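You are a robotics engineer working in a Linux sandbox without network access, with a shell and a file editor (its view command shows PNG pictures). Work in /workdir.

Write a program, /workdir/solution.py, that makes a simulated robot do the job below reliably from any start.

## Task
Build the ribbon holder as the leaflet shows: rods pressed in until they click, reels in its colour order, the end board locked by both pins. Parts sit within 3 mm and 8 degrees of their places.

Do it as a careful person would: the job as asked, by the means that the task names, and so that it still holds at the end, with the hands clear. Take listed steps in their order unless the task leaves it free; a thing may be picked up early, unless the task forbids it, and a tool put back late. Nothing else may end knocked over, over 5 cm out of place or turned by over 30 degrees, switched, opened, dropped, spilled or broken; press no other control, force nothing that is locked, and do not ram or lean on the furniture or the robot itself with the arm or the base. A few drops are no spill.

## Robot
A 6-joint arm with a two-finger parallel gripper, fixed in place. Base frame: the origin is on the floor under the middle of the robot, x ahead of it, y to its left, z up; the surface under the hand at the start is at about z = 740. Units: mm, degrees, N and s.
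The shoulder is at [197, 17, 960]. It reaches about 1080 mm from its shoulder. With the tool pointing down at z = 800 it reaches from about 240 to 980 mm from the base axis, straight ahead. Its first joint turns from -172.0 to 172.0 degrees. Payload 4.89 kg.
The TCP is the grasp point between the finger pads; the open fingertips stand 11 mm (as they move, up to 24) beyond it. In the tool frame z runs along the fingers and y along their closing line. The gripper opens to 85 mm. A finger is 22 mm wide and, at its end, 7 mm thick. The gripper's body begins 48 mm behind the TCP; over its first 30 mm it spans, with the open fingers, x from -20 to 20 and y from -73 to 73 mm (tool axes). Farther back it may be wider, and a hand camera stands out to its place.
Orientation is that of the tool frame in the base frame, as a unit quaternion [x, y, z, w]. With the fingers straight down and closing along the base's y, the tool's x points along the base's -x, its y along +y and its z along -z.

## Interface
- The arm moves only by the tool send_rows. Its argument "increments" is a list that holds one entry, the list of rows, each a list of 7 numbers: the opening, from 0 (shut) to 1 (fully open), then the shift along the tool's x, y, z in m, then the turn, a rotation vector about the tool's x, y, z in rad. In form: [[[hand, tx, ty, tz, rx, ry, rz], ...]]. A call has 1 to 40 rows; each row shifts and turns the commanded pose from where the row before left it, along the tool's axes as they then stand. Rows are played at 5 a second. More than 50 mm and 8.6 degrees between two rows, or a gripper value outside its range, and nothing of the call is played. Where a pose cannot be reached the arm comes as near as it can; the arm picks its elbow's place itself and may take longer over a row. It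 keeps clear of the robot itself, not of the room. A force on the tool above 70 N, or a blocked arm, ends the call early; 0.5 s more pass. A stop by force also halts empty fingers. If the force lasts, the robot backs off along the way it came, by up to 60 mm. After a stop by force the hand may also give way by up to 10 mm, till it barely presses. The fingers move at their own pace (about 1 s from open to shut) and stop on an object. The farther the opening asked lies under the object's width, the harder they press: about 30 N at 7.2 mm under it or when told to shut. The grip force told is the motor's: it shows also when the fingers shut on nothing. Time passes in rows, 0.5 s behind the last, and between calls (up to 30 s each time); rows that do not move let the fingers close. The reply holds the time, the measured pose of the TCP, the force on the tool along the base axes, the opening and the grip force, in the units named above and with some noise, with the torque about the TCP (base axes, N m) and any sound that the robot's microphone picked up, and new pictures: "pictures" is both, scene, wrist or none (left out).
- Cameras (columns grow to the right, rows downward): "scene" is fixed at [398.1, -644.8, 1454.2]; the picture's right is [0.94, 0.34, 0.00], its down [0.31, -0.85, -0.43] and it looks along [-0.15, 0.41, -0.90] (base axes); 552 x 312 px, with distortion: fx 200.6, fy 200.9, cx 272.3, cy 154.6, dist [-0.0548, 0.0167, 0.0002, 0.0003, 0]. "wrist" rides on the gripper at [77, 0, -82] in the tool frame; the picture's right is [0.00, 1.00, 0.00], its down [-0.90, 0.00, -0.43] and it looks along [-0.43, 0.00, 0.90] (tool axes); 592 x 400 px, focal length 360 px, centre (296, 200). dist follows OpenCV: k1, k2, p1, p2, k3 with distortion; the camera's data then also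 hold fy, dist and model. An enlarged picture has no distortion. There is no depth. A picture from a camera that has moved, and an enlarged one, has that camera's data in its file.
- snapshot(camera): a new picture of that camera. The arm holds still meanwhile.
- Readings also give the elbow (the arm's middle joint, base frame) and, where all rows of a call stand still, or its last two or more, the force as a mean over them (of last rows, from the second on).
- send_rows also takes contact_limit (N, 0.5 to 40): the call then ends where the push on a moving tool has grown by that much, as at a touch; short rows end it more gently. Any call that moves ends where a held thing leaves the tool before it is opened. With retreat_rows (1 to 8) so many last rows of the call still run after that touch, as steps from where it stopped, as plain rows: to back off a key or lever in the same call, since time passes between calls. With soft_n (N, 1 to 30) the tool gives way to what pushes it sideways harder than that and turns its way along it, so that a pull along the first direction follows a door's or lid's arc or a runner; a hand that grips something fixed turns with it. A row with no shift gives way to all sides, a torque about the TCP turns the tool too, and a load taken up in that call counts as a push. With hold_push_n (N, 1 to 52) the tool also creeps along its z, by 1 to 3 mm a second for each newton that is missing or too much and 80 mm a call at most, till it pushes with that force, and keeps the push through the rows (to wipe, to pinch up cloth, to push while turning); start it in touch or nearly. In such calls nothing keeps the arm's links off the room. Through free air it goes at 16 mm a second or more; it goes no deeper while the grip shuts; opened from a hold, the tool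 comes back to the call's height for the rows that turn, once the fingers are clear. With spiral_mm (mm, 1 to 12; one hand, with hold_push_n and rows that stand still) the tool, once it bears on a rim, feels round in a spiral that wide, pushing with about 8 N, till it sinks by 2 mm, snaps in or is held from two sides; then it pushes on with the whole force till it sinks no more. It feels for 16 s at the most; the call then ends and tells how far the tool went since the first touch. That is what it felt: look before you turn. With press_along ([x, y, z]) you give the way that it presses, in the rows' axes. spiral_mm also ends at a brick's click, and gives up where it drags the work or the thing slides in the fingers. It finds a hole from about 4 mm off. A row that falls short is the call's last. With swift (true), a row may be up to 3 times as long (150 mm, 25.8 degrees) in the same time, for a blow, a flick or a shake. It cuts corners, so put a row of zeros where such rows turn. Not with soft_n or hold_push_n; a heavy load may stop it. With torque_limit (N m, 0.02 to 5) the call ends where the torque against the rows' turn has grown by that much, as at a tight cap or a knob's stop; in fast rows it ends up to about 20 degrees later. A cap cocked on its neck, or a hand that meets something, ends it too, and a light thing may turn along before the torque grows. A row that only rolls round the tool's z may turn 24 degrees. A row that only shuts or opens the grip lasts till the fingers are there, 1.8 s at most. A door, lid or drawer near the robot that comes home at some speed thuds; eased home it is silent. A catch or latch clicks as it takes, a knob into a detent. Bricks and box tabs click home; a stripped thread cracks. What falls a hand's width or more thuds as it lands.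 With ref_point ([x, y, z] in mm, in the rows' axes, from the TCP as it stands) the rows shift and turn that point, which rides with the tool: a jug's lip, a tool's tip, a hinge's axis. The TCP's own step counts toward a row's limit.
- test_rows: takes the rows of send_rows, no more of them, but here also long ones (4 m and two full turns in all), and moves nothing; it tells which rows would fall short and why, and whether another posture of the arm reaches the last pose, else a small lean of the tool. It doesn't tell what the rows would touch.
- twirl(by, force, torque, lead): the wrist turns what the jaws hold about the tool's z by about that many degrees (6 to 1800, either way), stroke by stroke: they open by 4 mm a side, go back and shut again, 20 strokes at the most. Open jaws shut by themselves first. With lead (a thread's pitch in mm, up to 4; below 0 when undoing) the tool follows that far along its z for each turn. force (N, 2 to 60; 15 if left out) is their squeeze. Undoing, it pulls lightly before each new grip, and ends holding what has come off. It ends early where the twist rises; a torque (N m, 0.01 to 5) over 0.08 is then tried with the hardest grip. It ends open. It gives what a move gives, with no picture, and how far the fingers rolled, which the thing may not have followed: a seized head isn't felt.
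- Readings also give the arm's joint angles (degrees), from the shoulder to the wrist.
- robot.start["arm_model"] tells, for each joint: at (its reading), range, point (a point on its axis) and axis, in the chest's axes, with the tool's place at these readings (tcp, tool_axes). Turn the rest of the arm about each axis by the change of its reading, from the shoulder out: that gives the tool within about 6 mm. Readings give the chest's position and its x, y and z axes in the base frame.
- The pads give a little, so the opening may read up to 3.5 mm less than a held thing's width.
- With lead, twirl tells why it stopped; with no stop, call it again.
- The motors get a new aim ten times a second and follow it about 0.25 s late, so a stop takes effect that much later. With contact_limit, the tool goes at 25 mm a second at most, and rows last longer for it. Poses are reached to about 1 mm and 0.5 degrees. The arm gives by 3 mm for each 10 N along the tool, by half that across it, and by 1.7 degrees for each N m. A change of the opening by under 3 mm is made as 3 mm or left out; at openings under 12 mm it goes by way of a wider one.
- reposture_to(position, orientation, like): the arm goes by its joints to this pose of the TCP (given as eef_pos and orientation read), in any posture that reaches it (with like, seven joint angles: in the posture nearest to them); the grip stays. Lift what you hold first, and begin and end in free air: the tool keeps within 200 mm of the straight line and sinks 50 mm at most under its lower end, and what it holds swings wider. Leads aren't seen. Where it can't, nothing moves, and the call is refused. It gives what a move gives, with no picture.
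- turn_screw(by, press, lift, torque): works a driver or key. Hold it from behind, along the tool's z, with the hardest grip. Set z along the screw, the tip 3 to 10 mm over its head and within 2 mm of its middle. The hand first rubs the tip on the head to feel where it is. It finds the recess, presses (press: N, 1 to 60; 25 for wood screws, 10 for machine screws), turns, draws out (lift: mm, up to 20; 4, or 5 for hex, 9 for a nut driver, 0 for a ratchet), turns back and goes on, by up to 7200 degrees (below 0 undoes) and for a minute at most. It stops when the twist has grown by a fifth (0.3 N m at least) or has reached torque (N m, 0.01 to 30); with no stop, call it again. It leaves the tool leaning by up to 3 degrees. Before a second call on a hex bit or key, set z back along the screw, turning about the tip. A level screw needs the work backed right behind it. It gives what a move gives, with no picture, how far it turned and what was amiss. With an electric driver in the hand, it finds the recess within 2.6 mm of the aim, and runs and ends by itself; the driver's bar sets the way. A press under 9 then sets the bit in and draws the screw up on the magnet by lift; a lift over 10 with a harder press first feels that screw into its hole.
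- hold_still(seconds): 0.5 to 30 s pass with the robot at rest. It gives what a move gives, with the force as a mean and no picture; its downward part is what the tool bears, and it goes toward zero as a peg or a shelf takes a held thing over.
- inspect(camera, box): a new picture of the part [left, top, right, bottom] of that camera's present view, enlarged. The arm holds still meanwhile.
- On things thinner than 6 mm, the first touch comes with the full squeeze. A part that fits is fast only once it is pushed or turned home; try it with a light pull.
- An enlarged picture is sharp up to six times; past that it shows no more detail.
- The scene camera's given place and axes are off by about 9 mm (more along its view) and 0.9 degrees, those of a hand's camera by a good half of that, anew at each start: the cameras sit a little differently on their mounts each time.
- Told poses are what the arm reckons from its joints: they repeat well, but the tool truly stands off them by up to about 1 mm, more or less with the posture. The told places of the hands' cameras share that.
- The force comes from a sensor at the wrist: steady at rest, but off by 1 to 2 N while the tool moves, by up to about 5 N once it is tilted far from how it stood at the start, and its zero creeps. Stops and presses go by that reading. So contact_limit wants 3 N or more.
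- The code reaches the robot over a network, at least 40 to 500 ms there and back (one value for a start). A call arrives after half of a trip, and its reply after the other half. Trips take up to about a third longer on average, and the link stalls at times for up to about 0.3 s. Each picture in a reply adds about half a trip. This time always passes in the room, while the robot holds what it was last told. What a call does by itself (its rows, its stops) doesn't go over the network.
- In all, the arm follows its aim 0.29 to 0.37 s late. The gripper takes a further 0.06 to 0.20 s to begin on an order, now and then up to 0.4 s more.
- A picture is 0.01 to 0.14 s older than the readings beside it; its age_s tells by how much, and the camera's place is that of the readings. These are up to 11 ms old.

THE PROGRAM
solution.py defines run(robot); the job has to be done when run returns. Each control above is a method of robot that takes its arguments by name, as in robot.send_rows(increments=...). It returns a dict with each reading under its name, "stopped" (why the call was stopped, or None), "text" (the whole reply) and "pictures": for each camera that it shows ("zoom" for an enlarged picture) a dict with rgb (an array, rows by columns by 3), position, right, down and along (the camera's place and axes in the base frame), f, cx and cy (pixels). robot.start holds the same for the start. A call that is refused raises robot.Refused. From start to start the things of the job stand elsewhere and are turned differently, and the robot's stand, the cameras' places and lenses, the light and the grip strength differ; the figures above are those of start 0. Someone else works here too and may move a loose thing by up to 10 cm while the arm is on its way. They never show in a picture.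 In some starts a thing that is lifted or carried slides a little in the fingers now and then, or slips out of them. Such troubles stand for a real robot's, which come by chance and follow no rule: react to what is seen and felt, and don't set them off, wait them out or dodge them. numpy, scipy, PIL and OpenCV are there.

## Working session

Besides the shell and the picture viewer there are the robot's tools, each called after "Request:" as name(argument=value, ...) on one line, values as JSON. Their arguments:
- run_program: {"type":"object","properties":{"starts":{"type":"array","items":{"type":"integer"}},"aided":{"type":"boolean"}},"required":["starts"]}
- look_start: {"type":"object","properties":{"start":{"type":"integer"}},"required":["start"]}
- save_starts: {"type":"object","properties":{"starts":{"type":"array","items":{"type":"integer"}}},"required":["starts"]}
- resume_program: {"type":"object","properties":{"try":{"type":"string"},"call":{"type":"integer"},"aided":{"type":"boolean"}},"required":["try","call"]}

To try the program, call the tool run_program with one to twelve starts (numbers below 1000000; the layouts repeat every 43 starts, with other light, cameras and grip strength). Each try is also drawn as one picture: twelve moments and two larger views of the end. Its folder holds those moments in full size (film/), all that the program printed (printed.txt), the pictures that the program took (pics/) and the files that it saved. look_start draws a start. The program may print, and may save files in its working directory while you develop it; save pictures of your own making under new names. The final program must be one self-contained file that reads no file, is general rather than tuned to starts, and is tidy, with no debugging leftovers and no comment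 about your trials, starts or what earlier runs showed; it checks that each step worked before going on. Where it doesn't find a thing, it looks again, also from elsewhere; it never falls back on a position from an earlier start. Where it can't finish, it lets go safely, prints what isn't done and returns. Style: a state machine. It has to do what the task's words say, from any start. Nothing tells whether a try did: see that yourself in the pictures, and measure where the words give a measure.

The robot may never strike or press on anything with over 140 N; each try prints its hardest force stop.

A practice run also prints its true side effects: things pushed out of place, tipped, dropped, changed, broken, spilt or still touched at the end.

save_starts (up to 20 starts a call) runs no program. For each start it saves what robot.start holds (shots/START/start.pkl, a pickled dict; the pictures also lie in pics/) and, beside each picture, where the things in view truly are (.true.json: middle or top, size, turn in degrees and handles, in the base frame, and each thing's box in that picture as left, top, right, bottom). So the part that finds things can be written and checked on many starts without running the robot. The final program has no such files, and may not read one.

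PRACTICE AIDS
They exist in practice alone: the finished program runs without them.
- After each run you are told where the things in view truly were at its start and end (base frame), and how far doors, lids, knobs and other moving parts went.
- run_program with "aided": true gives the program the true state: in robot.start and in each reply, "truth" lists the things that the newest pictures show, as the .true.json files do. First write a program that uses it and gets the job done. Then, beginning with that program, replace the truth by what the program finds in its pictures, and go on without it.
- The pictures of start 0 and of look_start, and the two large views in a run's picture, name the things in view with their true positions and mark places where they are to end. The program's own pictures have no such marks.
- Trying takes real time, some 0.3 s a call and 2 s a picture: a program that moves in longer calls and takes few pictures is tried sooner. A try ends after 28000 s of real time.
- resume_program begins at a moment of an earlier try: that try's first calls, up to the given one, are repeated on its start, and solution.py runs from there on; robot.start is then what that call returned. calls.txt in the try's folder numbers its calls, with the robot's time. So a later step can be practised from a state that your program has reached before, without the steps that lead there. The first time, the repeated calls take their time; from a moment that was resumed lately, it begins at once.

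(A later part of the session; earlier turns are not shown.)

```bash
cd /workdir && cat src/g_holds.py src/h_job.py
```

```text
# ---------------------------------------------------------------- the steps and the ways to hold their parts

class Step:
    """One part of the leaflet, with its place in the holder's frame."""

    def __init__(self, name, shape, place):
        self.name, self.shape, self.place = name, shape, place
        self.inward = -UP if shape is PIN else np.array([-1.0, 0, 0])
        self.done = self.clicked = self.pressed = False
        self.tries, self.sweeps, self.views = 0, 0, []


def leaflet_steps():
    sides = ((1, "far"), (-1, "near"))
    pin_axes = np.array([[0, 0, 1], [0, -1, 0], [1, 0, 0]], float)
    return ([Step(name + " rod", ROD, Pose((ROD_END - 68.5, side * ROD_Y, ROD_Z))) for side, name in sides]
            + [Step(colour + " reel", reel_shape(colour, width), Pose((x, side * ROD_Y, ROD_Z)))
               for colour, width, side, x in REELS]
            + [Step("end board", BOARD, Pose((BOARD_X, 0, PLATE_TOP + 36)))]
            + [Step(name + " pin", PIN, Pose((PIN_X, side * PIN_Y, PLATE_TOP + 10.5), pin_axes)) for side, name in sides])


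# kind: the opening on the part, before taking it, and after letting it go
OPENINGS = {"rod": (12, 34, 24), "reel": (54, 70, 60), "board": (12, 30, 20), "pin": (17, 34, 25), "shut": (0, 0, 0)}


def hold(kind, R, point, depth, turned=False):
    """The tool's pose in the part's frame, with the fingertips that far past a point of the part."""
    return Pose(point + (depth - fingertip(OPENINGS[kind][0])) * R[:, 2], R @ rot_z(180 * turned))


def holds(kind):
    """The ways to hold a part, as (cost, tool pose in the part's frame)."""
    if kind == "rod":
        return [(abs(pitch) / 10 + 3 * turned + (depth < 8) + abs(x - 1) / 6, hold(kind, hand_down(180, pitch), (x, 0, 0), depth, turned))
                for pitch, depth, x, turned in grid((0, 12, -12, 25), (8.5, 4.5, 2.5), (1, -12, 15), (0, 1))]
    if kind == "reel":
        return [(abs(pitch - 22) / 8 + 3 * turned + (12 - depth) / 2 + x / 2, hold(kind, hand_down(180, pitch), (x, 0, 0), depth, turned))
                for pitch, depth, x, turned in grid((6, 14, 22, 30, 38, 46), (12, 7), (2, 4.5), (0, 1))]
    if kind == "board":
        return [(abs(pitch) / 10 + abs(y) / 10 + (19 - depth) / 2, hold(kind, hand_down(90, pitch), (0, y, 36 - depth), 0))
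                for pitch, depth, y in grid((0, 10, -10, 20, -20, 30, -30, 38, -38, 45, -45), (19, 15), (0, 8, -8))]
    return [(abs(lean - 18) / 6 + 3 * turned + z / 2 + (x + 2) / 3, hold(kind, hand_down(180, 90 - lean), (x, 0, z), 0, turned))
            for lean, x, z, turned in grid((12, 18, 24, 32, 45), (-2, 2, 6), (0, 1.5, 3, 4.5), (0, 1))]


def likenesses(thing, holder):
    """The poses that a part might as well be said to have, as (cost, pose)."""
    kind, pose = thing.shape.kind, thing.pose
    if kind == "board":
        return [(0.5 * (R[:, 0] @ holder.R[:, 0] > 0), Pose(pose.p, R)) for R in (pose.R, pose.R @ rot_z(180))]
    found = []
    for axis in (pose.R[:, 0], -pose.R[:, 0])[:1 + (kind == "reel")]:
        standing = abs(axis[2]) > 0.7
        R = squared(axis, holder.R[:, 0] if standing else UP)
        backward = 0 if standing else 1.5 * (1 - axis @ holder.R[:, 0])
        rolls = np.arange(-165, 181, 15) if standing else np.arange(-20, 21, 10)
        found += [(backward + abs(roll) / (50 if standing else 6), Pose(pose.p, R @ rot_x(roll))) for roll in rolls]
    return found


def mountings(step):
    """The poses, in the holder's frame, in which a part may be put in its place, the best first."""
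    kind, outward = step.shape.kind, -np.sign(step.place.p[1])
    if kind == "board":
        return [step.place * Pose(R=rot_z(flip)) for flip in (180, 0)]
    rolls = {"rod": (0, 12, -12), "reel": (10, 0, 20, -10), "pin": (0, 12, -12, 24, -24)}[kind]
    shortfalls = (0, 3, 7, 12) if kind == "reel" else (0,)
    return [step.place * Pose((short, 0, 0), rot_x(outward * roll)) for short in shortfalls for roll in rolls]


def way_in(shape, mounting):
    """Shifts from a part's place, in the holder's frame: where it is measured, and where it starts going in."""
    if shape is PIN:
        return np.array([12.0, 0, 22]), np.array([0.0, 0, 16])
    if shape is BOARD:
        return np.array([68.0, 0, 38]), np.array([26.0, 0, 7])
    ahead = 18.0 if shape is ROD else ROD_END + shape.corners[:, 0].max() + 4 - mounting.p[0]
    return np.array([ahead + 8, 0, 0]), np.array([ahead, 0, 0])


def pusher(step):
    """The pose, in the holder's frame, in which the shut fingers touch a part that is in its place."""
    x, y, z = step.place.p
    reach = step.shape.corners[:, 0].max()
    if step.shape is PIN:
        tip = (x + 4, y, z + reach + 0.5)
    else:
        tip = (x + reach + 11, y, {"rod": z - 6, "reel": z + 11, "board": z - 4}[step.shape.kind])
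    return hold("shut", hand_down(180, 8), np.array(tip), 0)


def viewpoint(target, distance, yaw, pitch):
    """The tool pose that has the target a little above the middle of the hand camera's picture."""
    R = hand_down(yaw, pitch)
    return Pose(target - R @ (distance * CAMERA.R @ unit((0, -0.1, 1)) + CAMERA.p), R)


# ---------------------------------------------------------------- the job

MOST_TRIES = 12
# kind: how far a part may be seen to stand out of its place
SLACK = {"rod": 3.0, "reel": 8.0, "board": 1.8, "pin": 4.0}


class NoWay(Exception):
    """The arm has no clear way to a pose."""


class Job:
    """A state machine: each state is a method that returns the next state."""

    def __init__(self, robot):
        self.arm, self.lens = Arm(robot), Lens()
        self.steps, self.room = leaflet_steps(), None
        self.overview = []
        self.step = self.thing = self.grasp = self.held = self.mounting = self.site = None
        self.proud, self.jams, self.bumps = 0.0, 0, 0

    def run(self):
        state = self.seek_holder
        while state is not None:
            try:
                state = state()
            except Slipped:
                state = self.after_slip
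            except (Bumped, NoWay, self.arm.robot.Refused):
                state = self.after_bump

    # ------------------------------------------------------------ moving and looking

    def shot(self):
        return Shot(self.arm.reply["pictures"]["wrist"], self.arm.pose, self.arm.width, self.lens)

    def hand(self):
        """Points over the hand and what it holds, in the tool frame."""
        points = hand_points(max(self.arm.width, self.arm.opening))
        return points if self.held is None else np.r_[points, self.held.at(self.thing.shape.extremes)]

    def arm_fits(self, pose):
        angles = self.arm.kinematics.solve(pose)
        if angles is None or self.room.leaflet is None:
            return angles is not None
        return LEAFLET.at(self.room.leaflet).distance(self.arm.kinematics.links(angles)).min() > 65

    def route(self, goal, then=()):
        """Poses that lead up, across at the lowest clear height and down to the goal, or None."""
        arm, start, bodies, points = self.arm, self.arm.aim, self.room.bodies(), self.hand()
        if not self.arm_fits(goal):
            return None
        refusals = 0
        for height in np.arange(min(start.p[2], goal.p[2]), max(start.p[2], goal.p[2], 1080) + 20, 20):
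            first, last = (Pose((*pose.p[:2], max(pose.p[2], height)), pose.R) for pose in (start, goal))
            across = arm.swing(first, last, 40)
            swept = (pose.at(points) for pose in [first] + across)
            if not all(clearance(bodies, hand) > 14 and hand[:, 2].min() > TABLE_Z + 55 for hand in swept):
                continue
            up = arm.steps(start, first, 25) + [first] if first.p[2] > start.p[2] + 0.5 else []
            down = [last, last] + arm.steps(last, goal, 25) if last.p[2] > goal.p[2] + 0.5 else []
            if all(clearance(bodies, pose.at(points)) > 1 for pose in down) and all(map(self.arm_fits, across[::2])):
                if arm.allows(up + across + down + list(then)):
                    return up + across + down
                refusals += 1
                if refusals == 3:
                    break
        return None

    def go(self, goal, pictures="none"):
        poses = self.route(goal)
        if poses is None:
            raise NoWay()
        self.arm.glide(poses, 1, pictures)

    def look_at(self, target, distance, yaws, pitches=(5, 20, -12, 35)):
        """A shot of the target from the first of these directions that the arm can take, or None."""
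        facing = heading(-self.room.holder.R[:, 0])
        bodies = self.room.bodies()
        for yaw in yaws:
            for pitch in pitches:
                goal = viewpoint(target, distance, facing + yaw, pitch)
                poses = self.route(goal) if clearance(bodies, goal.at(self.hand())) > 25 else None
                if poses is not None:
                    self.arm.glide(poses, 1, "wrist")
                    return self.shot()
        return None

    # ------------------------------------------------------------ planning

    def mounting_for(self, held, margin):
        """How the present part, so held, goes into its place with the hand clear of all else; or None."""
        bodies, holder = self.room.bodies(self.thing), self.room.holder
        on, _, off = OPENINGS[self.step.shape.kind]
        for mounting in mountings(self.step):
            outside, entry = way_in(self.step.shape, mounting)
            tools = [holder * mounting.shifted(shift) * held.inv() for shift in (0, entry / 4, entry / 2, entry, outside)]
            checks = [(tools[0], off)] + [(tool, on) for tool in tools]
            if all(clearance(bodies, tool.at(hand_points(opening))) > margin for tool, opening in checks):
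                if self.arm_fits(tools[0]) and self.arm_fits(tools[-1]):
                    return mounting
        return None

    def grasps(self):
        """Yields (pose of the part, hold) for the ways to take the present part that also serve to mount it."""
        kind, bodies = self.thing.shape.kind, self.room.bodies(self.thing)
        on, wide, _ = OPENINGS[kind]
        ways, shut, spread = holds(kind), hand_points(on), hand_points(wide)
        options = sorted(((a + b, pose, k) for a, pose in likenesses(self.thing, self.room.holder)
                          for k, (b, _) in enumerate(ways)), key=lambda option: option[0])
        for margin, tight in ((4.0, 1.2), (1.0, 0.3)):
            mountable = {}
            for _, pose, k in options:
                tool = pose * ways[k][1]
                if tool.R[2, 2] > -0.66 or abs(tool.R[2, 1]) > 0.4 or mountable.get(k) is False:
                    continue
                swept = np.concatenate([tool.at(shut)] + [tool.at(spread) + rise * UP for rise in (0, 12, 28, 48)])
                if swept[:, 2].min() < TABLE_Z + 0.8 or distance_to(bodies, swept).min() < margin:
                    continue
                if k not in mountable:
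                    mountable[k] = self.mounting_for(ways[k][1].inv(), tight) is not None
                if mountable[k] and self.arm_fits(tool):
                    yield pose, ways[k][1]

    # ------------------------------------------------------------ states: getting to know the room

    def seek_holder(self):
        arm, centre = self.arm, self.arm.kinematics.centre
        bearing = reel_bearing(arm.reply["pictures"]["scene"], centre)
        bearing = heading(arm.pose.p - centre) if bearing is None else bearing
        for reach, aside in grid((500, 620), (0, -35, 35, -70, 70)):
            goal = Pose(centre + rot_z(bearing + aside) @ (reach, 0, 1050), hand_down(bearing + aside))
            poses = arm.swing(arm.aim, goal, 40)
            if arm.allows(poses):
                arm.glide(poses, 1, "wrist")
                shot = self.shot()
                holder = find_holder(shot)
                if holder is not None:
                    self.room, self.overview = Room(Pose((*holder.p[:2], TABLE_Z), holder.R)), [shot]
                    return self.calibrate
        return self.finish

    def calibrate(self):
        """Looks at the holder from several sides, to learn its pose and how the camera sits."""
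        room, shots = self.room, self.overview
        shots += [self.look_at(room.holder.at((65, 90, 0)), 460, (-80, -50, 0))]
        room.leaflet = find_leaflet([shot for shot in shots if shot], room.holder)
        middle = room.holder.at((65, 0, 30))
        for yaw, pitches in ((-55, (5, 15)), (0, (-15, -5)), (55, (5, -5)), (0, (25, 15))):
            shots.append(self.look_at(middle, 290, (yaw, 0.6 * yaw), pitches))
        shots.append(self.look_at(middle, 230, (0,), (0, 10)))
        shots[:] = [shot for shot in shots if shot]
        guess = Guess(room.holder, (15, 15, 1), (0.1, 0.1, 3))
        room.holder = fit_edges(shots[1:], HOLDER, guess, (16, 12, 9, 6, 4, 3, 2, 2), lens=self.lens)
        self.lens.balance = white_balance(shots, room.holder)
        for shot in shots:
            shot.colours.clear()
        return self.survey

    def survey(self):
        room = self.room
        views = (((-200, -30), 370, (0, -30, 30)), ((230, 60), 380, (0, -40, -80)), ((390, 0), 380, (-85, -120, -50, 180)))
        shots = [self.look_at(room.holder.at((*spot, 30)), distance, yaws, (-5, 10, 25)) for spot, distance, yaws in views]
        shots = [shot for shot in shots if shot]
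        room.leaflet = find_leaflet(self.overview + shots, room.holder) or room.leaflet
        for step in sorted(self.steps, key=lambda step: step.shape.kind != "reel"):
            if step.shape is not ROD:
                room.discover(step.shape, self.overview[:1] + shots)
        room.cradle = [thing.pose.p for thing in room.loose if thing.shape.kind == "reel"]
        return self.study_rest

    def study_rest(self):
        """Takes two close looks at the board and the rest in which it stands."""
        room, shots = self.room, []
        board = next((thing for thing in room.loose if thing.shape is BOARD), None)
        for yaws, back in (((-40, 0, 40), 40), ((-95, -125, 75, -65), 70)):
            if board is not None:
                shot = self.look_at(board.pose.p - back * room.holder.R[:, 0], 260, yaws)
                if shot is not None:
                    board, shots = room.refresh(board, shot), shots + [shot]
        if board is not None and shots:
            room.note_rest(board.pose, shots)
        return self.next_step

    # ------------------------------------------------------------ states: taking a part

    def next_step(self):
        self.step = next((step for step in self.steps if not step.done), None)
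        if self.step is None:
            return self.finish
        self.step.tries += 1
        return self.locate if self.step.tries <= MOST_TRIES else self.finish

    def locate(self):
        """Takes a close look, from the side, at where the part was last seen."""
        room, shape = self.room, self.step.shape
        self.thing = next((thing for thing in room.loose if thing.shape is shape), None)
        if self.thing is None:
            return self.search
        yaws = {"board": (-50, -130, 50, 0), "reel": (-35, 35, 0, -70)}.get(shape.kind, (-75, 75, -110, -40, 0, 180))
        shot = self.look_at(self.thing.pose.p, 215, yaws)
        return self.approach if shot is None or self.still_there(shot) else self.next_step

    def still_there(self, shot):
        """Whether the shot shows the present part where it was. If not, that is where a search will begin."""
        if self.room.refresh(self.thing, shot) is self.thing:
            return True
        self.search_from(self.thing.pose.p)
        return False

    def search_from(self, point):
        """Puts views of that spot, from three sides, first among those in which the present part is sought."""
        spot = np.array([*point[:2], TABLE_Z + 20])
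        self.step.views[:0] = [(spot, 320, yaw) for yaw in (-20, -100, 60)]

    def search(self):
        """Goes through the views that are left; once there are none, through views of the whole table."""
        room, step, shots = self.room, self.step, []
        if not step.views:
            likely = np.array([-200 if step.shape.kind == "reel" else 330, -20, 20])
            spots = sorted(grid((-380, -170, 40, 250, 460), (-150, 110), [20]), key=lambda spot: np.linalg.norm(spot - likely))
            step.views = [(room.holder.at(spot), 340, (0, -90)[step.sweeps % 2]) for spot in [likely] + spots]
            step.sweeps += 1
        while step.views and step.sweeps <= 2:
            spot, distance, yaw = step.views.pop(0)
            shot = self.look_at(spot, distance, yaw + np.array([0, -40, 40, -90, 90, 180]))
            shots = shots[-1:] + [shot] * (shot is not None)
            if shot is not None and room.discover(step.shape, shots):
                return self.next_step
        return self.search if step.sweeps < 2 else self.finish

    def approach(self):
        """Goes to just above the part and looks again, till the hand stands right."""
        arm, thing = self.arm, self.thing
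        arm.opening = OPENINGS[thing.shape.kind][1]
        refused = []
        for pose, grasp in self.grasps():
            tool = pose * grasp
            if len(refused) < 40 and all(tool.gap(other)[1] > 11 for other in refused):
                poses = self.route(tool.shifted(48 * UP), arm.steps(tool.shifted(48 * UP), tool, 8))
                if poses is not None:
                    break
                refused.append(tool)
        else:
            return self.finish
        thing.pose, self.grasp = pose, grasp
        for _ in range(3):
            arm.glide(poses, 1, "wrist")
            if not self.still_there(self.shot()):
                break
            above = (thing.pose * grasp).shifted(48 * UP)
            distance, angle = above.gap(arm.pose)
            if distance < 5 and angle < 20:
                return self.take
            if distance > 25 or angle > 20:
                break
            poses = arm.steps(arm.aim, above, 10)
        return self.next_step

    def take(self):
        arm, thing = self.arm, self.thing
        on, wide, _ = OPENINGS[thing.shape.kind]
        tool = thing.pose * self.grasp
        above = tool.shifted(42 * UP)
        arm.move(above)
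        if arm.feel(tool, 5) or arm.pose.gap(tool)[0] < 2.5:
            arm.grip(0)
            if abs(arm.width - on) < 3.5:
                off = arm.pose.local(tool.p) * (1, 0, 1)
                self.room.loose.remove(thing)
                self.held, arm.held_width, self.jams = self.grasp.inv().shifted(off), arm.width, 0
                arm.move(arm.aim.shifted(22 * UP), pace=8)
                return self.carry
            arm.grip(wide)
        arm.move(above)
        return self.next_step

    def put_down(self):
        """Sets the held part down, to take it anew: the board on the plate, others where they were."""
        arm, room, thing = self.arm, self.room, self.thing
        place = room.holder * Pose((140, 0, PLATE_TOP + 36)) if thing.shape is BOARD else thing.pose
        places = [place * Pose(R=rot_z(flip)) for flip in (0, 180)[:1 + (thing.shape is not PIN)]]
        for place in sorted(places, key=lambda place: (place * self.held.inv()).gap(arm.pose)[1] if thing.shape is BOARD
                            else (place * self.held.inv()).gap(thing.pose * self.grasp)[1]):
            tool = place * self.held.inv()
            poses = self.route(tool.shifted(24 * UP))
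            if poses is not None:
                arm.glide(poses, 1)
                arm.feel(tool.shifted(-6 * UP), 4, 1.5)
                self.release(0.5)
                thing.pose, thing.trust = place, 2.0
                room.loose.insert(0, thing)
                return self.next_step
        return self.finish

    def release(self, lift=0.0):
        """Takes the load off the held part, opens the fingers a little and draws them away."""
        arm = self.arm
        arm.move(arm.pose.shifted(lift * UP))
        self.thing.pose, self.thing.shots, self.held = arm.pose * self.held, [], None
        arm.grip(OPENINGS[self.thing.shape.kind][2])
        arm.move(arm.aim * Pose((0, 0, -45)), pace=10)

    # ------------------------------------------------------------ states: mounting it

    def tool_at(self, shift):
        """The tool pose that has the held part at that shift from its place."""
        return self.site * self.mounting.shifted(np.array(shift, float)) * self.held.inv()

    def off_place(self):
        """The held part's present shift from its place."""
        return self.site.local((self.arm.pose * self.held).p) - self.mounting.p

    def measure(self, shot):
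        """Finds in one shot how the part lies in the fingers, and the holder behind it. Returns the agreement."""
        shape, tool = self.thing.shape, shot.tool
        share, pose = find_in_hand(shot, shape, tool * self.held)
        self.held = tool.inv() * pose
        others = [thing.body for thing in self.room.mounted] + [shape.at(pose)]
        guess = Guess(self.room.holder, (0.7, 0.7, 0.5), (0.05, 0.05, 0.15))
        self.site = fit_edges([shot], HOLDER, guess, (4, 3, 2), others)
        return share

    def carry(self):
        """Brings the part before its place and measures it there, till the two agree."""
        shape, self.site = self.step.shape, self.room.holder
        for _ in range(3):
            self.mounting = self.mounting_for(self.held, 1.2) or self.mounting_for(self.held, 0.0)
            if self.mounting is None:
                break
            outside, entry = way_in(shape, self.mounting)
            self.go(self.tool_at(outside), "wrist")
            if self.measure(self.shot()) < 0.35:
                break
            distance, angle = self.tool_at(outside).gap(self.arm.pose)
            if distance < 4 and angle < 3:
                self.arm.trim(self.tool_at(entry))
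                return getattr(self, "fit_" + shape.kind)
        return self.put_down

    def fit_rod(self):
        arm = self.arm
        arm.feel(self.tool_at((6, 0, 0)), 11, 3)
        if self.off_place()[0] > 10:
            return self.back_off
        self.step.clicked = "snap" in arm.heard
        arm.feel(self.tool_at((-9, 0, 0)), 24, 3)
        self.step.clicked |= "snap" in arm.heard
        return self.let_go

    def slide_on(self, height, limit):
        """Slides the held part along the rods to its place, giving way where they push it aside."""
        arm, free = self.arm, self.arm.force
        for _ in range(5):
            arrived = arm.feel(self.tool_at((0, 0, height)), limit, 4)
            aside = (arm.force - free) @ self.site.R * (0, 1, 1)
            if arrived or self.off_place()[0] < 2 or np.linalg.norm(aside) < 1.5:
                break
            self.site = self.site.shifted(self.site.R @ unit(aside))
            arm.move(self.tool_at((self.off_place()[0], 0, height)))
        return self.back_off if self.off_place()[0] > 5 else self.let_go

    def fit_reel(self):
        return self.slide_on(0, 8)

    def fit_board(self):
        """Stands the board on the plate and grips it anew, which sets it level, then slides it over the rods."""
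        arm = self.arm
        ahead = way_in(BOARD, self.mounting)[1][0]
        if arm.feel(self.tool_at((ahead, 0, -7)), 4, 1):
            return self.back_off
        arm.grip(OPENINGS["board"][0] + 5)
        arm.grip(0)
        arm.held_width = arm.width
        self.held = arm.pose.inv() * self.site * self.mounting.shifted(self.off_place() * (1, 1, 0))
        arm.trim(self.tool_at((ahead, 0, 0.4)))
        return self.slide_on(0.4, 10)

    def fit_pin(self):
        arm = self.arm
        arm.feel(self.tool_at((0, 0, -5)), 8, 1.5)
        return self.back_off if self.off_place()[2] > 5 else self.let_go

    def back_off(self):
        """The part did not go in: draws it out again, to measure it again or to take it anew."""
        self.jams += 1
        entry = way_in(self.step.shape, self.mounting)[1]
        self.arm.feel(self.tool_at(self.off_place() * (1 + self.step.inward) - self.step.inward * np.abs(entry)), 20)
        return self.carry if self.jams < 3 and self.step.shape is not ROD else self.put_down

    def let_go(self):
        self.release()
        return self.check

    def check(self):
        """Looks whether the part is in its place, and how far it stands out of it."""
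        room, step = self.room, self.step
        for yaws in ((0, -30, 30), (-60, 60, -90)):
            shot = self.look_at(room.holder.at(step.place.p), 215, yaws)
            proud = None if shot is None else room.stands_proud(step, shot)
            if proud is not None:
                break
        else:
            self.search_from(self.thing.pose.p)
            return self.next_step
        self.proud = proud
        if proud > SLACK[step.shape.kind] or (step.shape is ROD and not step.clicked and not step.pressed):
            return self.press
        self.thing.pose, step.done = room.holder * step.place, True
        room.mounted.append(self.thing)
        return self.next_step

    def press(self):
        """Pushes the part the rest of its way with the shut fingers."""
        arm, step = self.arm, self.step
        step.tries += 1
        if step.tries > MOST_TRIES:
            return self.finish
        arm.grip(0)
        home, inward = self.room.holder * pusher(step), self.room.holder.R @ step.inward
        before = home.shifted(-(self.proud + 8) * inward)
        self.go(before.shifted(45 * UP))
        arm.feel(before, 5)
        force, beyond = (38, 13) if step.shape is ROD else (10, 1)
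        arm.feel(home.shifted(beyond * inward), force, 3)
        step.clicked, step.pressed = step.clicked or "snap" in arm.heard, True
        arm.move(before, before.shifted(45 * UP))
        return self.check

    # ------------------------------------------------------------ states: trouble, and the end

    def after_slip(self):
        """The part has left the fingers: it may have stayed on its way in, else it lies near."""
        arm, thing = self.arm, self.thing
        thing.pose, thing.shots, self.held = arm.pose * self.held, [], None
        arm.feel(arm.aim.shifted(45 * UP), 15)
        arm.grip(OPENINGS[thing.shape.kind][1])
        self.search_from(thing.pose.p)
        off = self.room.holder.local(thing.pose.p) - self.step.place.p
        going_in = np.linalg.norm(off) < np.linalg.norm(way_in(thing.shape, self.step.place)[1])
        return self.check if going_in else self.next_step

    def after_bump(self):
        """A move has failed: rises clear and tries the step again."""
        self.bumps += 1
        if self.room is None or self.step is None or self.bumps > 6:
            return self.finish if self.bumps < 10 else self.report
        self.arm.feel(self.arm.aim.shifted(40 * UP), 15)
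        return self.next_step if self.held is None else self.carry if self.bumps % 2 else self.put_down

    def finish(self):
        """Leaves nothing in the hand and lifts it clear."""
        arm = self.arm
        if self.held is not None:
            arm.held_width = None
            arm.feel(Pose((*arm.aim.p[:2], TABLE_Z + 10), arm.aim.R), 4, 3)
            self.release(0.5)
        arm.feel(Pose((*arm.aim.p[:2], max(arm.aim.p[2], TABLE_Z + 200)), arm.aim.R), 10)
        return self.report

    def report(self):
        missing = [step.name for step in self.steps if not step.done]
        print("Not done: " + ", ".join(missing) if missing else "The ribbon holder is built.")
        return None


def run(robot):
    Job(robot).run()
```

```bash
cd /workdir && cat src/e_find.py
```

```text
# ---------------------------------------------------------------- finding loose parts

COMPASS = np.c_[np.cos(np.arange(24) * np.pi / 12), np.sin(np.arange(24) * np.pi / 12)]
STANDING = rot_y(-90)


def patches(shot, colour, gap, least, hidden):
    """Outlines of the patches of a colour, with gaps closed; gap and least are in pixels."""
    mask = ((shot.colour(colour) > 0.5) & (shot.open_view > 0) & ~hidden).astype(np.uint8)
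    mask = cv2.medianBlur(mask, 3)
    mask = cv2.morphologyEx(mask, cv2.MORPH_CLOSE, cv2.getStructuringElement(cv2.MORPH_ELLIPSE, (int(gap) | 1,) * 2))
    outlines, _ = cv2.findContours(mask, cv2.RETR_EXTERNAL, cv2.CHAIN_APPROX_NONE)
    outlines = [outline for outline in outlines if cv2.contourArea(outline) > least]
    return [outline[:, 0].astype(float) for outline in sorted(outlines, key=cv2.contourArea, reverse=True)]


def match_surface(shot, shape, pose, maps, span):
    """Slides a round part over the picture, by up to span, to where its colours fit. Returns the score and the shift."""
    points, normals, areas, woven = shape.skin
    weights = areas * np.maximum((normals * unit(pose.local(shot.camera.p) - points)).sum(1) - 0.1, 0)
    points, woven, weights = points[weights > 0], woven[weights > 0], weights[weights > 0]
    scale = shot.scale(pose.p)
    outline = shot.project(pose.at(shape.corners))
    hull = outline[(outline @ COMPASS.T).argmax(0)] + 0.12 * shape.radius * scale * COMPASS
    ring = np.r_[hull, (hull + np.roll(hull, 1, 0)) / 2]
    shifts = grid(*[np.linspace(-span, span, 17)] * 2)[:, None] * scale
    inside = shot.sample(maps, shot.project(pose.at(points)) + shifts)[:, np.arange(len(points)), woven]
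    scores = inside @ weights / weights.sum() - 1.5 * shot.sample(maps, ring + shifts)[..., 2].mean(1)
    return scores.max(), shifts[scores.argmax(), 0]


def surface_maps(shot, colour, scale):
    """For each pixel: how well it does for a plain face, for ribbon, and how badly for the part's surroundings."""
    plain = shot.colour(colour)
    saturation = 1 - shot.rgb.min(2) / (shot.rgb.max(2) + 8)
    kernel = np.ones((int(8 * scale) | 1,) * 2, np.uint8)
    checks = ramp(cv2.morphologyEx(saturation, cv2.MORPH_CLOSE, kernel) - cv2.morphologyEx(saturation, cv2.MORPH_OPEN, kernel),
                  0.1, 0.22)
    maps = np.dstack([plain, np.maximum(checks, 0.4 * plain), plain]).astype(np.float32)
    unseen = shot.open_view == 0
    unseen[[0, -1]] = unseen[:, [0, -1]] = True
    maps[unseen] = (0.5, 0.5, 0)
    return maps


def roundness(shot, a, b):
    """For bars from a to b, at points along each: how plainly the shot darkens to both its sides, and whether it shows."""
    points = a[:, None] + (b - a)[:, None] * np.linspace(0, 1, 16)[:, None]
    across = unit(np.cross((b - a)[:, None], points - shot.camera.p))
    shade = [shot.sample(shot.colour("pale wood"), shot.project(points + offset * across)) for offset in (-7, -5.8, -3, 3, 5.8, 7)]
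    drop = np.minimum(shade[2] - np.minimum(shade[0], shade[1]), shade[3] - np.minimum(shade[4], shade[5]))
    return ramp(drop, 0.05, 0.25), shot.shows(shot.project(points).reshape(-1, 2), 8).reshape(drop.shape)


def borne_out(shot, shape, pose, others):
    """How well the shot bears the pose out (0 to 1), and how much that counts (0 where it is out of view)."""
    share, in_view = support(shot, shape, pose, others)
    if shape is ROD:
        plain, seen = roundness(shot, pose.at([(-50, 0, 0)]), pose.at([(60, 0, 0)]))
        share = max(share, (share + plain[seen].sum() / max(seen.sum(), 8)) / 2)
    return share, float(ramp(in_view, 0.15, 0.5))


def levelled(shape, pose):
    """The pose of a resting part with its axes set level or plumb."""
    R = pose.R
    for k in range(1 + (shape is BOARD)):
        level = UP * np.sign(R[2, k]) if abs(R[2, k]) > 0.7 else unit(R[:, k] * (1, 1, 0))
        R = turn(np.cross(R[:, k], level)) @ R
    return Pose(pose.p, R)


def askew(shape, pose):
    return bool(pose.gap(levelled(shape, pose))[1] > 4.5)


def fit_freely(shots, shape, pose, others, reaches):
    """Fits a part that may lie anyhow to the shots."""
    guess = Guess(pose, (0.5 if shape is ROD else 12, 12, 12), (12 if shape is BOARD else 0.01, 12, 12), pose.R)
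    return fit_edges(shots, shape, guess, reaches, others)


def settle(shots, shape, pose, others, reaches=(6, 4, 3, 2), height=None):
    """Fits a part that rests on something to the shots; height is how far it may rise or sink."""
    height = height or (6.0 if len(shots) > 1 or shape.kind in ("reel", "board") else 0.5)
    pose = levelled(shape, pose)
    if shape is ROD:
        guess = Guess(pose, (0.5, 6, height), (0.1, 0.2, 4), rot_z(heading(pose.R[:, 0])))
    else:
        on_end = shape is not BOARD and abs(pose.R[2, 0]) > 0.7
        guess = Guess(pose, (6, 6, height), (0.3, 0.3, 0.01 if on_end else 12))
    return fit_edges(shots, shape, guess, reaches, others)


def sighting(shot, shape, pose, others, fallen, reaches=(6, 4, 3, 2)):
    pose = (fit_freely if fallen else settle)([shot], shape, pose, others, reaches)
    return np.prod(borne_out(shot, shape, pose, others)), pose


def attitudes(shape, fallen):
    """The heights over the table at which a round part is sought, each with the axes that it may have there."""
    half, radius = shape.corners[:, 0].max(), shape.radius
    lying = [rot_z(yaw) for yaw in range(0, 360 if shape is PIN else 180, 12)]
    if not fallen:
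        return [(half + 2, [STANDING]), (radius + 5, lying)]
    leaning = [rot_z(yaw) @ rot_y(-lift) for lift, step in ((25, 18), (50, 24), (72, 45)) for yaw in range(0, 360, step)]
    return [(level, lying + leaning + [STANDING]) for level in ((8, 22, 36) if shape is PIN else (16, 34, 56, 84, 112))]


def find_round(shot, shape, others, hidden, fallen):
    """Reels or pins of the shape's colour, as (support, pose)."""
    size = shape.radius * shot.f / (shot.camera.p[2] - TABLE_Z - shape.radius)
    most = 22 if shape is PIN or fallen else 12
    outlines = [outline for outline in patches(shot, shape.colour, 1, 0.3 * size ** 2, hidden)
                if cv2.contourArea(outline.astype(np.float32)) < most * size ** 2]
    maps = surface_maps(shot, shape.colour, size / shape.radius) if outlines else None
    sightings = []
    for outline in outlines[:3]:
        middle = outline.mean(0)
        for level, ways in attitudes(shape, fallen):
            place = shot.on_level(middle, TABLE_Z + level)
            fits = [(*match_surface(shot, shape, Pose(place, R), maps, 0.9 * shape.radius), R) for R in ways]
            for score, shift, R in sorted(fits, key=lambda fit: -fit[0])[:1 + fallen]:
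                if score > 0.55 - 0.1 * fallen:
                    share, pose = sighting(shot, shape, Pose(shot.on_level(middle + shift, TABLE_Z + level), R), others, fallen)
                    sightings.append((share * min(1.0, score / 0.75), pose))
    return sightings


def silhouettes(shot, placed, margin):
    """The pixels that the placed shapes cover."""
    mask = np.zeros(shot.rgb.shape[:2], np.uint8)
    for shape, pose in placed:
        for solid in shape.solids:
            points = pose.at(solid.corners())
            if shot.camera.local(points)[:, 2].min() > 5:
                cv2.fillConvexPoly(mask, cv2.convexHull(np.clip(shot.project(points), -4000, 4000).astype(np.int32)), 1)
    return cv2.dilate(mask, np.ones((2 * margin + 1,) * 2, np.uint8)) > 0


def find_board(shot, others, hidden):
    """The end board, standing upright, from the white of its top, as (support, pose)."""
    scale = shot.f / (shot.camera.p[2] - TABLE_Z)
    sightings = []
    for outline in patches(shot, "bright white", 3, 500 * scale ** 2, hidden)[:5]:
        for level in (0, 15):
            middle, sides, angle = cv2.minAreaRect(shot.on_level(outline, TABLE_Z + level + 72)[:, :2].astype(np.float32))
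            if 95 < max(sides) < 180 and min(sides) < 40:
                pose = Pose((*middle, TABLE_Z + level + 36), rot_z(angle if sides[0] < sides[1] else angle + 90))
                sightings.append(sighting(shot, BOARD, pose, others, False, (12, 8, 5, 3, 2)))
    return sightings


def holes(shot, hidden):
    """The middles of the dark spots that the shot shows on white."""
    white = cv2.medianBlur((shot.colour("white") > 0.5).astype(np.uint8), 3)
    outlines, nesting = cv2.findContours(white, cv2.RETR_CCOMP, cv2.CHAIN_APPROX_NONE)
    size = shot.f / (shot.camera.p[2] - TABLE_Z - 30)
    middles = [np.array(cv2.minAreaRect(outline)[0]) for k, outline in enumerate(outlines)
               if nesting[0, k, 3] >= 0 and 30 * size ** 2 < cv2.contourArea(outline) < 600 * size ** 2]
    return [middle for middle in middles if not hidden[int(middle[1]), int(middle[0])]]


def find_fallen_board(shot, others, hidden):
    """The end board, lying anyhow, from its two holes and the white round them, as (support, pose)."""
    border = np.concatenate([np.linspace(a, b, 6, endpoint=False) for a, b in zip(BOARD_OUTLINE, np.roll(BOARD_OUTLINE, 1, 0))])
    inside = np.c_[np.full(len(border), 6), border * (0.95, 0.9)]
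    outside = np.c_[np.zeros(len(border)), border * (1.1, 1.25)]
    eye, spots, sightings = shot.camera.p, holes(shot, hidden), []
    for a, b in [(a, b) for a in spots for b in spots if a is not b]:
        ways = []
        for slope, roll in grid(np.arange(-30, 31, 10), np.arange(0, 360, 12)):
            first = shot.on_level(a, TABLE_Z + 30)
            second = shot.on_level(b, TABLE_Z + 30 + 2 * ROD_Y * np.sin(np.radians(slope)))
            middle = eye + ((first + second) / 2 - eye) * 2 * ROD_Y / np.linalg.norm(second - first)
            R = squared(unit(second - first), UP) @ rot_z(-90) @ rot_y(roll)
            pose = Pose(middle - R @ (6, 0, 2), R)
            if R[:, 0] @ unit(eye - middle) > 0.15 and -12 < BOARD.bottom(pose) - TABLE_Z < 90:
                white = [shot.sample(shot.colour("white"), shot.project(pose.at(points))).mean() for points in (inside, outside)]
                ways.append((white[0] - white[1], pose))
        for score, pose in sorted(ways, key=lambda way: -way[0])[:3]:
            if score > 0.3:
                sightings.append(sighting(shot, BOARD, pose, others, True, (12, 8, 5, 3, 2)))
    return sightings


def bar_sides(picture, valid):
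    """For each pixel of a plan view (1 mm a pixel): how much it darkens 5 mm to both sides, across the rows."""
    slope = cv2.Sobel(picture, cv2.CV_32F, 0, 1) / 8 * valid
    rising, falling = (cv2.dilate(sign * slope, np.ones((3, 1), np.uint8)) for sign in (1, -1))
    return np.clip(np.minimum(np.roll(rising, 5, 0), np.roll(falling, -5, 0)) / 0.045, 0, 1)


def rod_candidates(shot, level, hidden):
    middle = shot.on_level(shot.centre - (0, 40), level)
    half = int(np.clip(0.9 * np.linalg.norm(shot.camera.p - middle), 150, 330))
    plan = grid(np.arange(-half, half), np.arange(-half, half), [0])[:, [1, 0, 2]]
    pixels = shot.project(middle + plan)
    usable = (cv2.dilate(shot.colour("wood"), np.ones((5, 5), np.uint8)) > 0.3) & ~hidden
    valid = shot.shows(pixels) & (shot.sample(usable.astype(np.float32), pixels.reshape(2 * half, -1, 2)).ravel() > 0.5)
    picture = shot.sample(shot.colour("pale wood") / 2.5, pixels.reshape(2 * half, -1, 2))
    valid = valid.reshape(picture.shape).astype(np.float32)
    found = []
    for yaw in range(0, 180, 3):
        M = cv2.getRotationMatrix2D((half, half), yaw, 1.0)
        sides = bar_sides(*(cv2.warpAffine(image, M, picture.shape) for image in (picture, valid)))
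        beyond = cv2.blur(sides, (25, 1))
        scores = cv2.blur(sides, (125, 1)) - 0.4 * np.maximum(np.roll(beyond, 88, 1), np.roll(beyond, -88, 1))
        for _ in range(3):
            _, score, _, (x, y) = cv2.minMaxLoc(scores)
            scores[max(y - 10, 0):y + 11, max(x - 100, 0):x + 101] = 0
            found.append((score, Pose(middle + rot_z(yaw) @ (x - half, y - half, 0), rot_z(yaw))))
    chosen = []
    for score, pose in sorted(found, key=lambda item: -item[0]):
        if score > 0.55 and all(ROD.at(other).distance(pose.p) > 10 for _, other in chosen):
            chosen.append((score, pose))
    return chosen[:4]


def centre_rod(shot, pose):
    """Shifts a rod along itself to where the shot shows its sides."""
    strip = pose.at(grid(np.arange(-14, 15), np.arange(-120, 121), [0])[:, [1, 0, 2]])
    picture = shot.sample(shot.colour("pale wood") / 2.5, shot.project(strip).reshape(29, -1, 2))
    sides = (bar_sides(picture, 1.0)[13:16].max(0) - 0.5) * shot.shows(shot.project(strip)).reshape(29, -1)[14]
    pattern = np.r_[-np.ones(12), np.zeros(6), np.ones(125), np.zeros(6), -np.ones(12)]
    scores = np.correlate(sides, pattern, "valid")
    return pose * Pose((np.flatnonzero(scores > scores.max() - 0.7).mean() - len(scores) // 2, 0, 0))


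def end_contrast(shot, pose, shifts):
    """For each shift of a rod along itself: how plainly the shot shows the outlines of both its ends."""
    points, _, normals, _ = visible_edges(shot, ROD, pose, count=500)
    ends = (points[:, 0] < -55) | (points[:, 0] > 62)
    if not ends.any():
        return np.zeros(len(shifts))
    pixels = shot.project(pose.at(points[ends] + shifts[:, None, None] * (1, 0, 0)))
    shade = np.log(shot.rgb.mean(2) + 10)
    inner, outer = (shot.sample(shade, pixels + side * 1.5 * normals[ends]) for side in (-1, 1))
    seen = shot.shows(pixels.reshape(-1, 2)).reshape(inner.shape)
    weights = np.where(np.abs(points[ends, 0]) > 65, 2.0, 1.0) * np.where(np.abs(points[ends, 0] + 55.5) < 0.1, 3.0, 1.0)
    return ((ramp(np.abs(inner - outer), 0.01, 0.12) - 0.4) * seen) @ weights * shot.scale(pose.p) / 100


def align_rod(shots, pose, trust):
    """Slides a rod along itself, either way round, to where the shots show its ends; trust favours the given pose."""
    shifts = np.arange(-16, 16.1, 0.5)
    ways = [pose, pose * Pose(R=rot_z(180))]
    scores = np.array([sum(end_contrast(shot, way, shifts) for shot in shots) for way in ways])
    scores[0] += trust * (1 + np.exp(-0.5 * (shifts / 4) ** 2))
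    way, shift = np.unravel_index(scores.argmax(), scores.shape)
    return ways[way] * Pose((shifts[shift], 0, 0))


def find_rods(shot, shots, hidden):
    """Rods, each with its ends at the heights that the other shots bear out, as (score, pose)."""
    sightings, heights = [], grid(*[np.arange(6, 70, 2.0)] * 2)
    unlikely = 0.0015 * np.abs(heights[:, 0] - heights[:, 1]) + 0.001 * np.abs(heights.mean(1) - 20)
    for score, pose in rod_candidates(shot, TABLE_Z + 26, hidden):
        a, b = (shot.on_level(np.tile(pixel, (len(heights), 1)), TABLE_Z + heights[:, [k]])
                for k, pixel in enumerate(shot.project(pose.at([(-50, 0, 0), (50, 0, 0)]))))
        views = [roundness(other, a, b) for other in shots if other is not shot]
        k = (sum(((plain - 0.3) * seen).mean(1) for plain, seen in views) - unlikely).argmax()
        sightings.append((score, centre_rod(shot, Pose((a[k] + b[k]) / 2, squared(unit(b[k] - a[k]), UP)))))
    return sightings


def find_leaflet(shots, holder):
    """The leaflet's pose from the white of its printed side against the table, or None."""
    def on_face(xs, heights):
        x, z = grid(xs, heights).T
        return np.c_[x, -96 + z * (RIDGE[0] + 96) / RIDGE[1], z]

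    along = np.linspace(-200, 200, 11)
    inside = np.r_[on_face(along, [5]), on_face((-203, 203), (20, 50, 80, 120))]
    outside = np.r_[grid(along, [-104], [0]), on_face((-219, 219), (5, 20, 50, 80))]
    points, signs = np.r_[inside, outside], np.r_[np.ones(len(inside)), -np.ones(len(outside))]
    maps = [(shot.colour("white") - 0.5) * ~silhouettes(shot, [(HOLDER, holder)], 4) * shot.open_view for shot in shots]
    maps = [cv2.copyMakeBorder(image[1:-1, 1:-1].astype(np.float32), 1, 1, 1, 1, cv2.BORDER_CONSTANT) for image in maps]
    places, best, best_score = grid(np.arange(-180, 330, 12), np.arange(160, 420, 8), [0]), None, 8.0
    for yaw in np.arange(-24, 25, 3):
        room = holder.at(places[:, None] + points @ rot_z(yaw).T)
        scores = sum(shot.sample(image, shot.project(room)) for shot, image in zip(shots, maps)) @ signs
        if scores.max() > best_score:
            best, best_score = holder * Pose(places[scores.argmax()], rot_z(yaw)), scores.max()
    if best is None:
        return None
    return fit_edges(shots, LEAFLET, Guess(best, (12, 12, 0.5), (0.1, 0.1, 4)), (10, 6, 4), [HOLDER.at(holder)])


# ---------------------------------------------------------------- finding a part in the fingers

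def edge_contrast(shot, shape, pose, shifts, others=()):
    """For each shift of the shape: how much the picture changes across its edges, from 0 to 1."""
    points, _, normals, outline = visible_edges(shot, shape, pose, others, 120)
    if len(points) < 8:
        return np.zeros(len(shifts))
    pixels = shot.project(pose.at(points) + shifts[:, None])
    sides = pixels - 2 * normals, pixels + 2 * normals
    inner, outer = (shot.sample(shot.rgb, side) for side in sides)
    contrast = ramp(np.linalg.norm(inner - outer, axis=2) / np.sqrt((inner + outer).mean(2) / 256 + 0.1), 4, 30)
    drop = np.subtract(*(shot.sample(shot.colour(shape.edge_colour), side) for side in sides))
    contrast *= np.where(outline, 0.4 + 0.6 * np.clip(drop, 0, 1), 0.7)
    return np.where(shot.shows(pixels.reshape(-1, 2)).reshape(contrast.shape), contrast, 0.3).mean(1)


def agreement(shot, shape, pose, others):
    """How closely the shape's edges lie on those of the picture, from 0 to 1."""
    _, pixels, normals, outline = visible_edges(shot, shape, pose, others)
    if len(pixels) < 12:
        return 0.0
    offsets, plain = find_edges(shot, shape.edge_colour, pixels, normals, outline, 2.5)
    if shape.skin is not None:
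        plain -= outline * shot.sample(shot.colour(shape.edge_colour), pixels + 4 * normals)
    return float(np.average(plain * np.exp(-0.5 * (offsets / 0.8) ** 2), weights=np.where(outline, 1, 0.5)))


def search_in_hand(shot, shape, expected, along, deep, pitch):
    """The best fit of a part in the fingers, as (agreement, pose), given how far it may lie off the expected pose."""
    axes = shot.tool.R
    shaded = [Body([Box((-90, -20, -20), (12, 20, 40))], shot.tool)] if shape is ROD else []
    shifts = grid(np.arange(-3, 3.01, 0.8 / along) * along, (-0.6, 0.6), np.arange(-int(3 * deep), int(3 * deep) + 1))
    peaks = []
    for angle in 2.0 * np.arange(-int(1.5 * pitch), int(1.5 * pitch) + 1):
        pose = Pose(expected.p, turn(axes[:, 1] * np.radians(angle)) @ expected.R)
        unlikely = (shifts[:, 0] / along) ** 2 + (shifts[:, 2] / deep) ** 2 + (angle / pitch) ** 2
        scores = edge_contrast(shot, shape, pose, shifts @ axes.T, shaded) - 0.005 * unlikely
        peaks.append((scores.max(), pose.shifted(axes @ shifts[scores.argmax()])))
    guess = Guess(expected, (along, 1.5, deep), (0.7, pitch, 0.7), axes)
    starts = [pose for _, pose in sorted(peaks, key=lambda peak: -peak[0])[:4]]
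    fits = [fit_edges([shot], shape, guess, (4, 3, 2), shaded, start) for start in starts]
    return max(((agreement(shot, shape, pose, shaded), pose) for pose in fits), key=lambda fit: fit[0])


# kind: how far off it may have been taken, across the fingers, and how much better a slid pose has to fit
TAKEN = {"rod": (6, 0.025), "reel": (2, 0.05), "board": (4, 0.08), "pin": (3, 0.09)}


def find_in_hand(shot, shape, expected):
    """How a part lies in the fingers, as (agreement, pose): much as it was taken, unless it has plainly slid."""
    along, margin = TAKEN[shape.kind]
    fits = []
    for way in [expected] + [expected * Pose(R=rot_z(180))] * (shape is ROD):
        share, slid = search_in_hand(shot, shape, way, 6, 4, 8)
        fits += [search_in_hand(shot, shape, way, along, 0.6, 0.5), (share - margin, slid)]
    return max(fits, key=lambda fit: fit[0])
```

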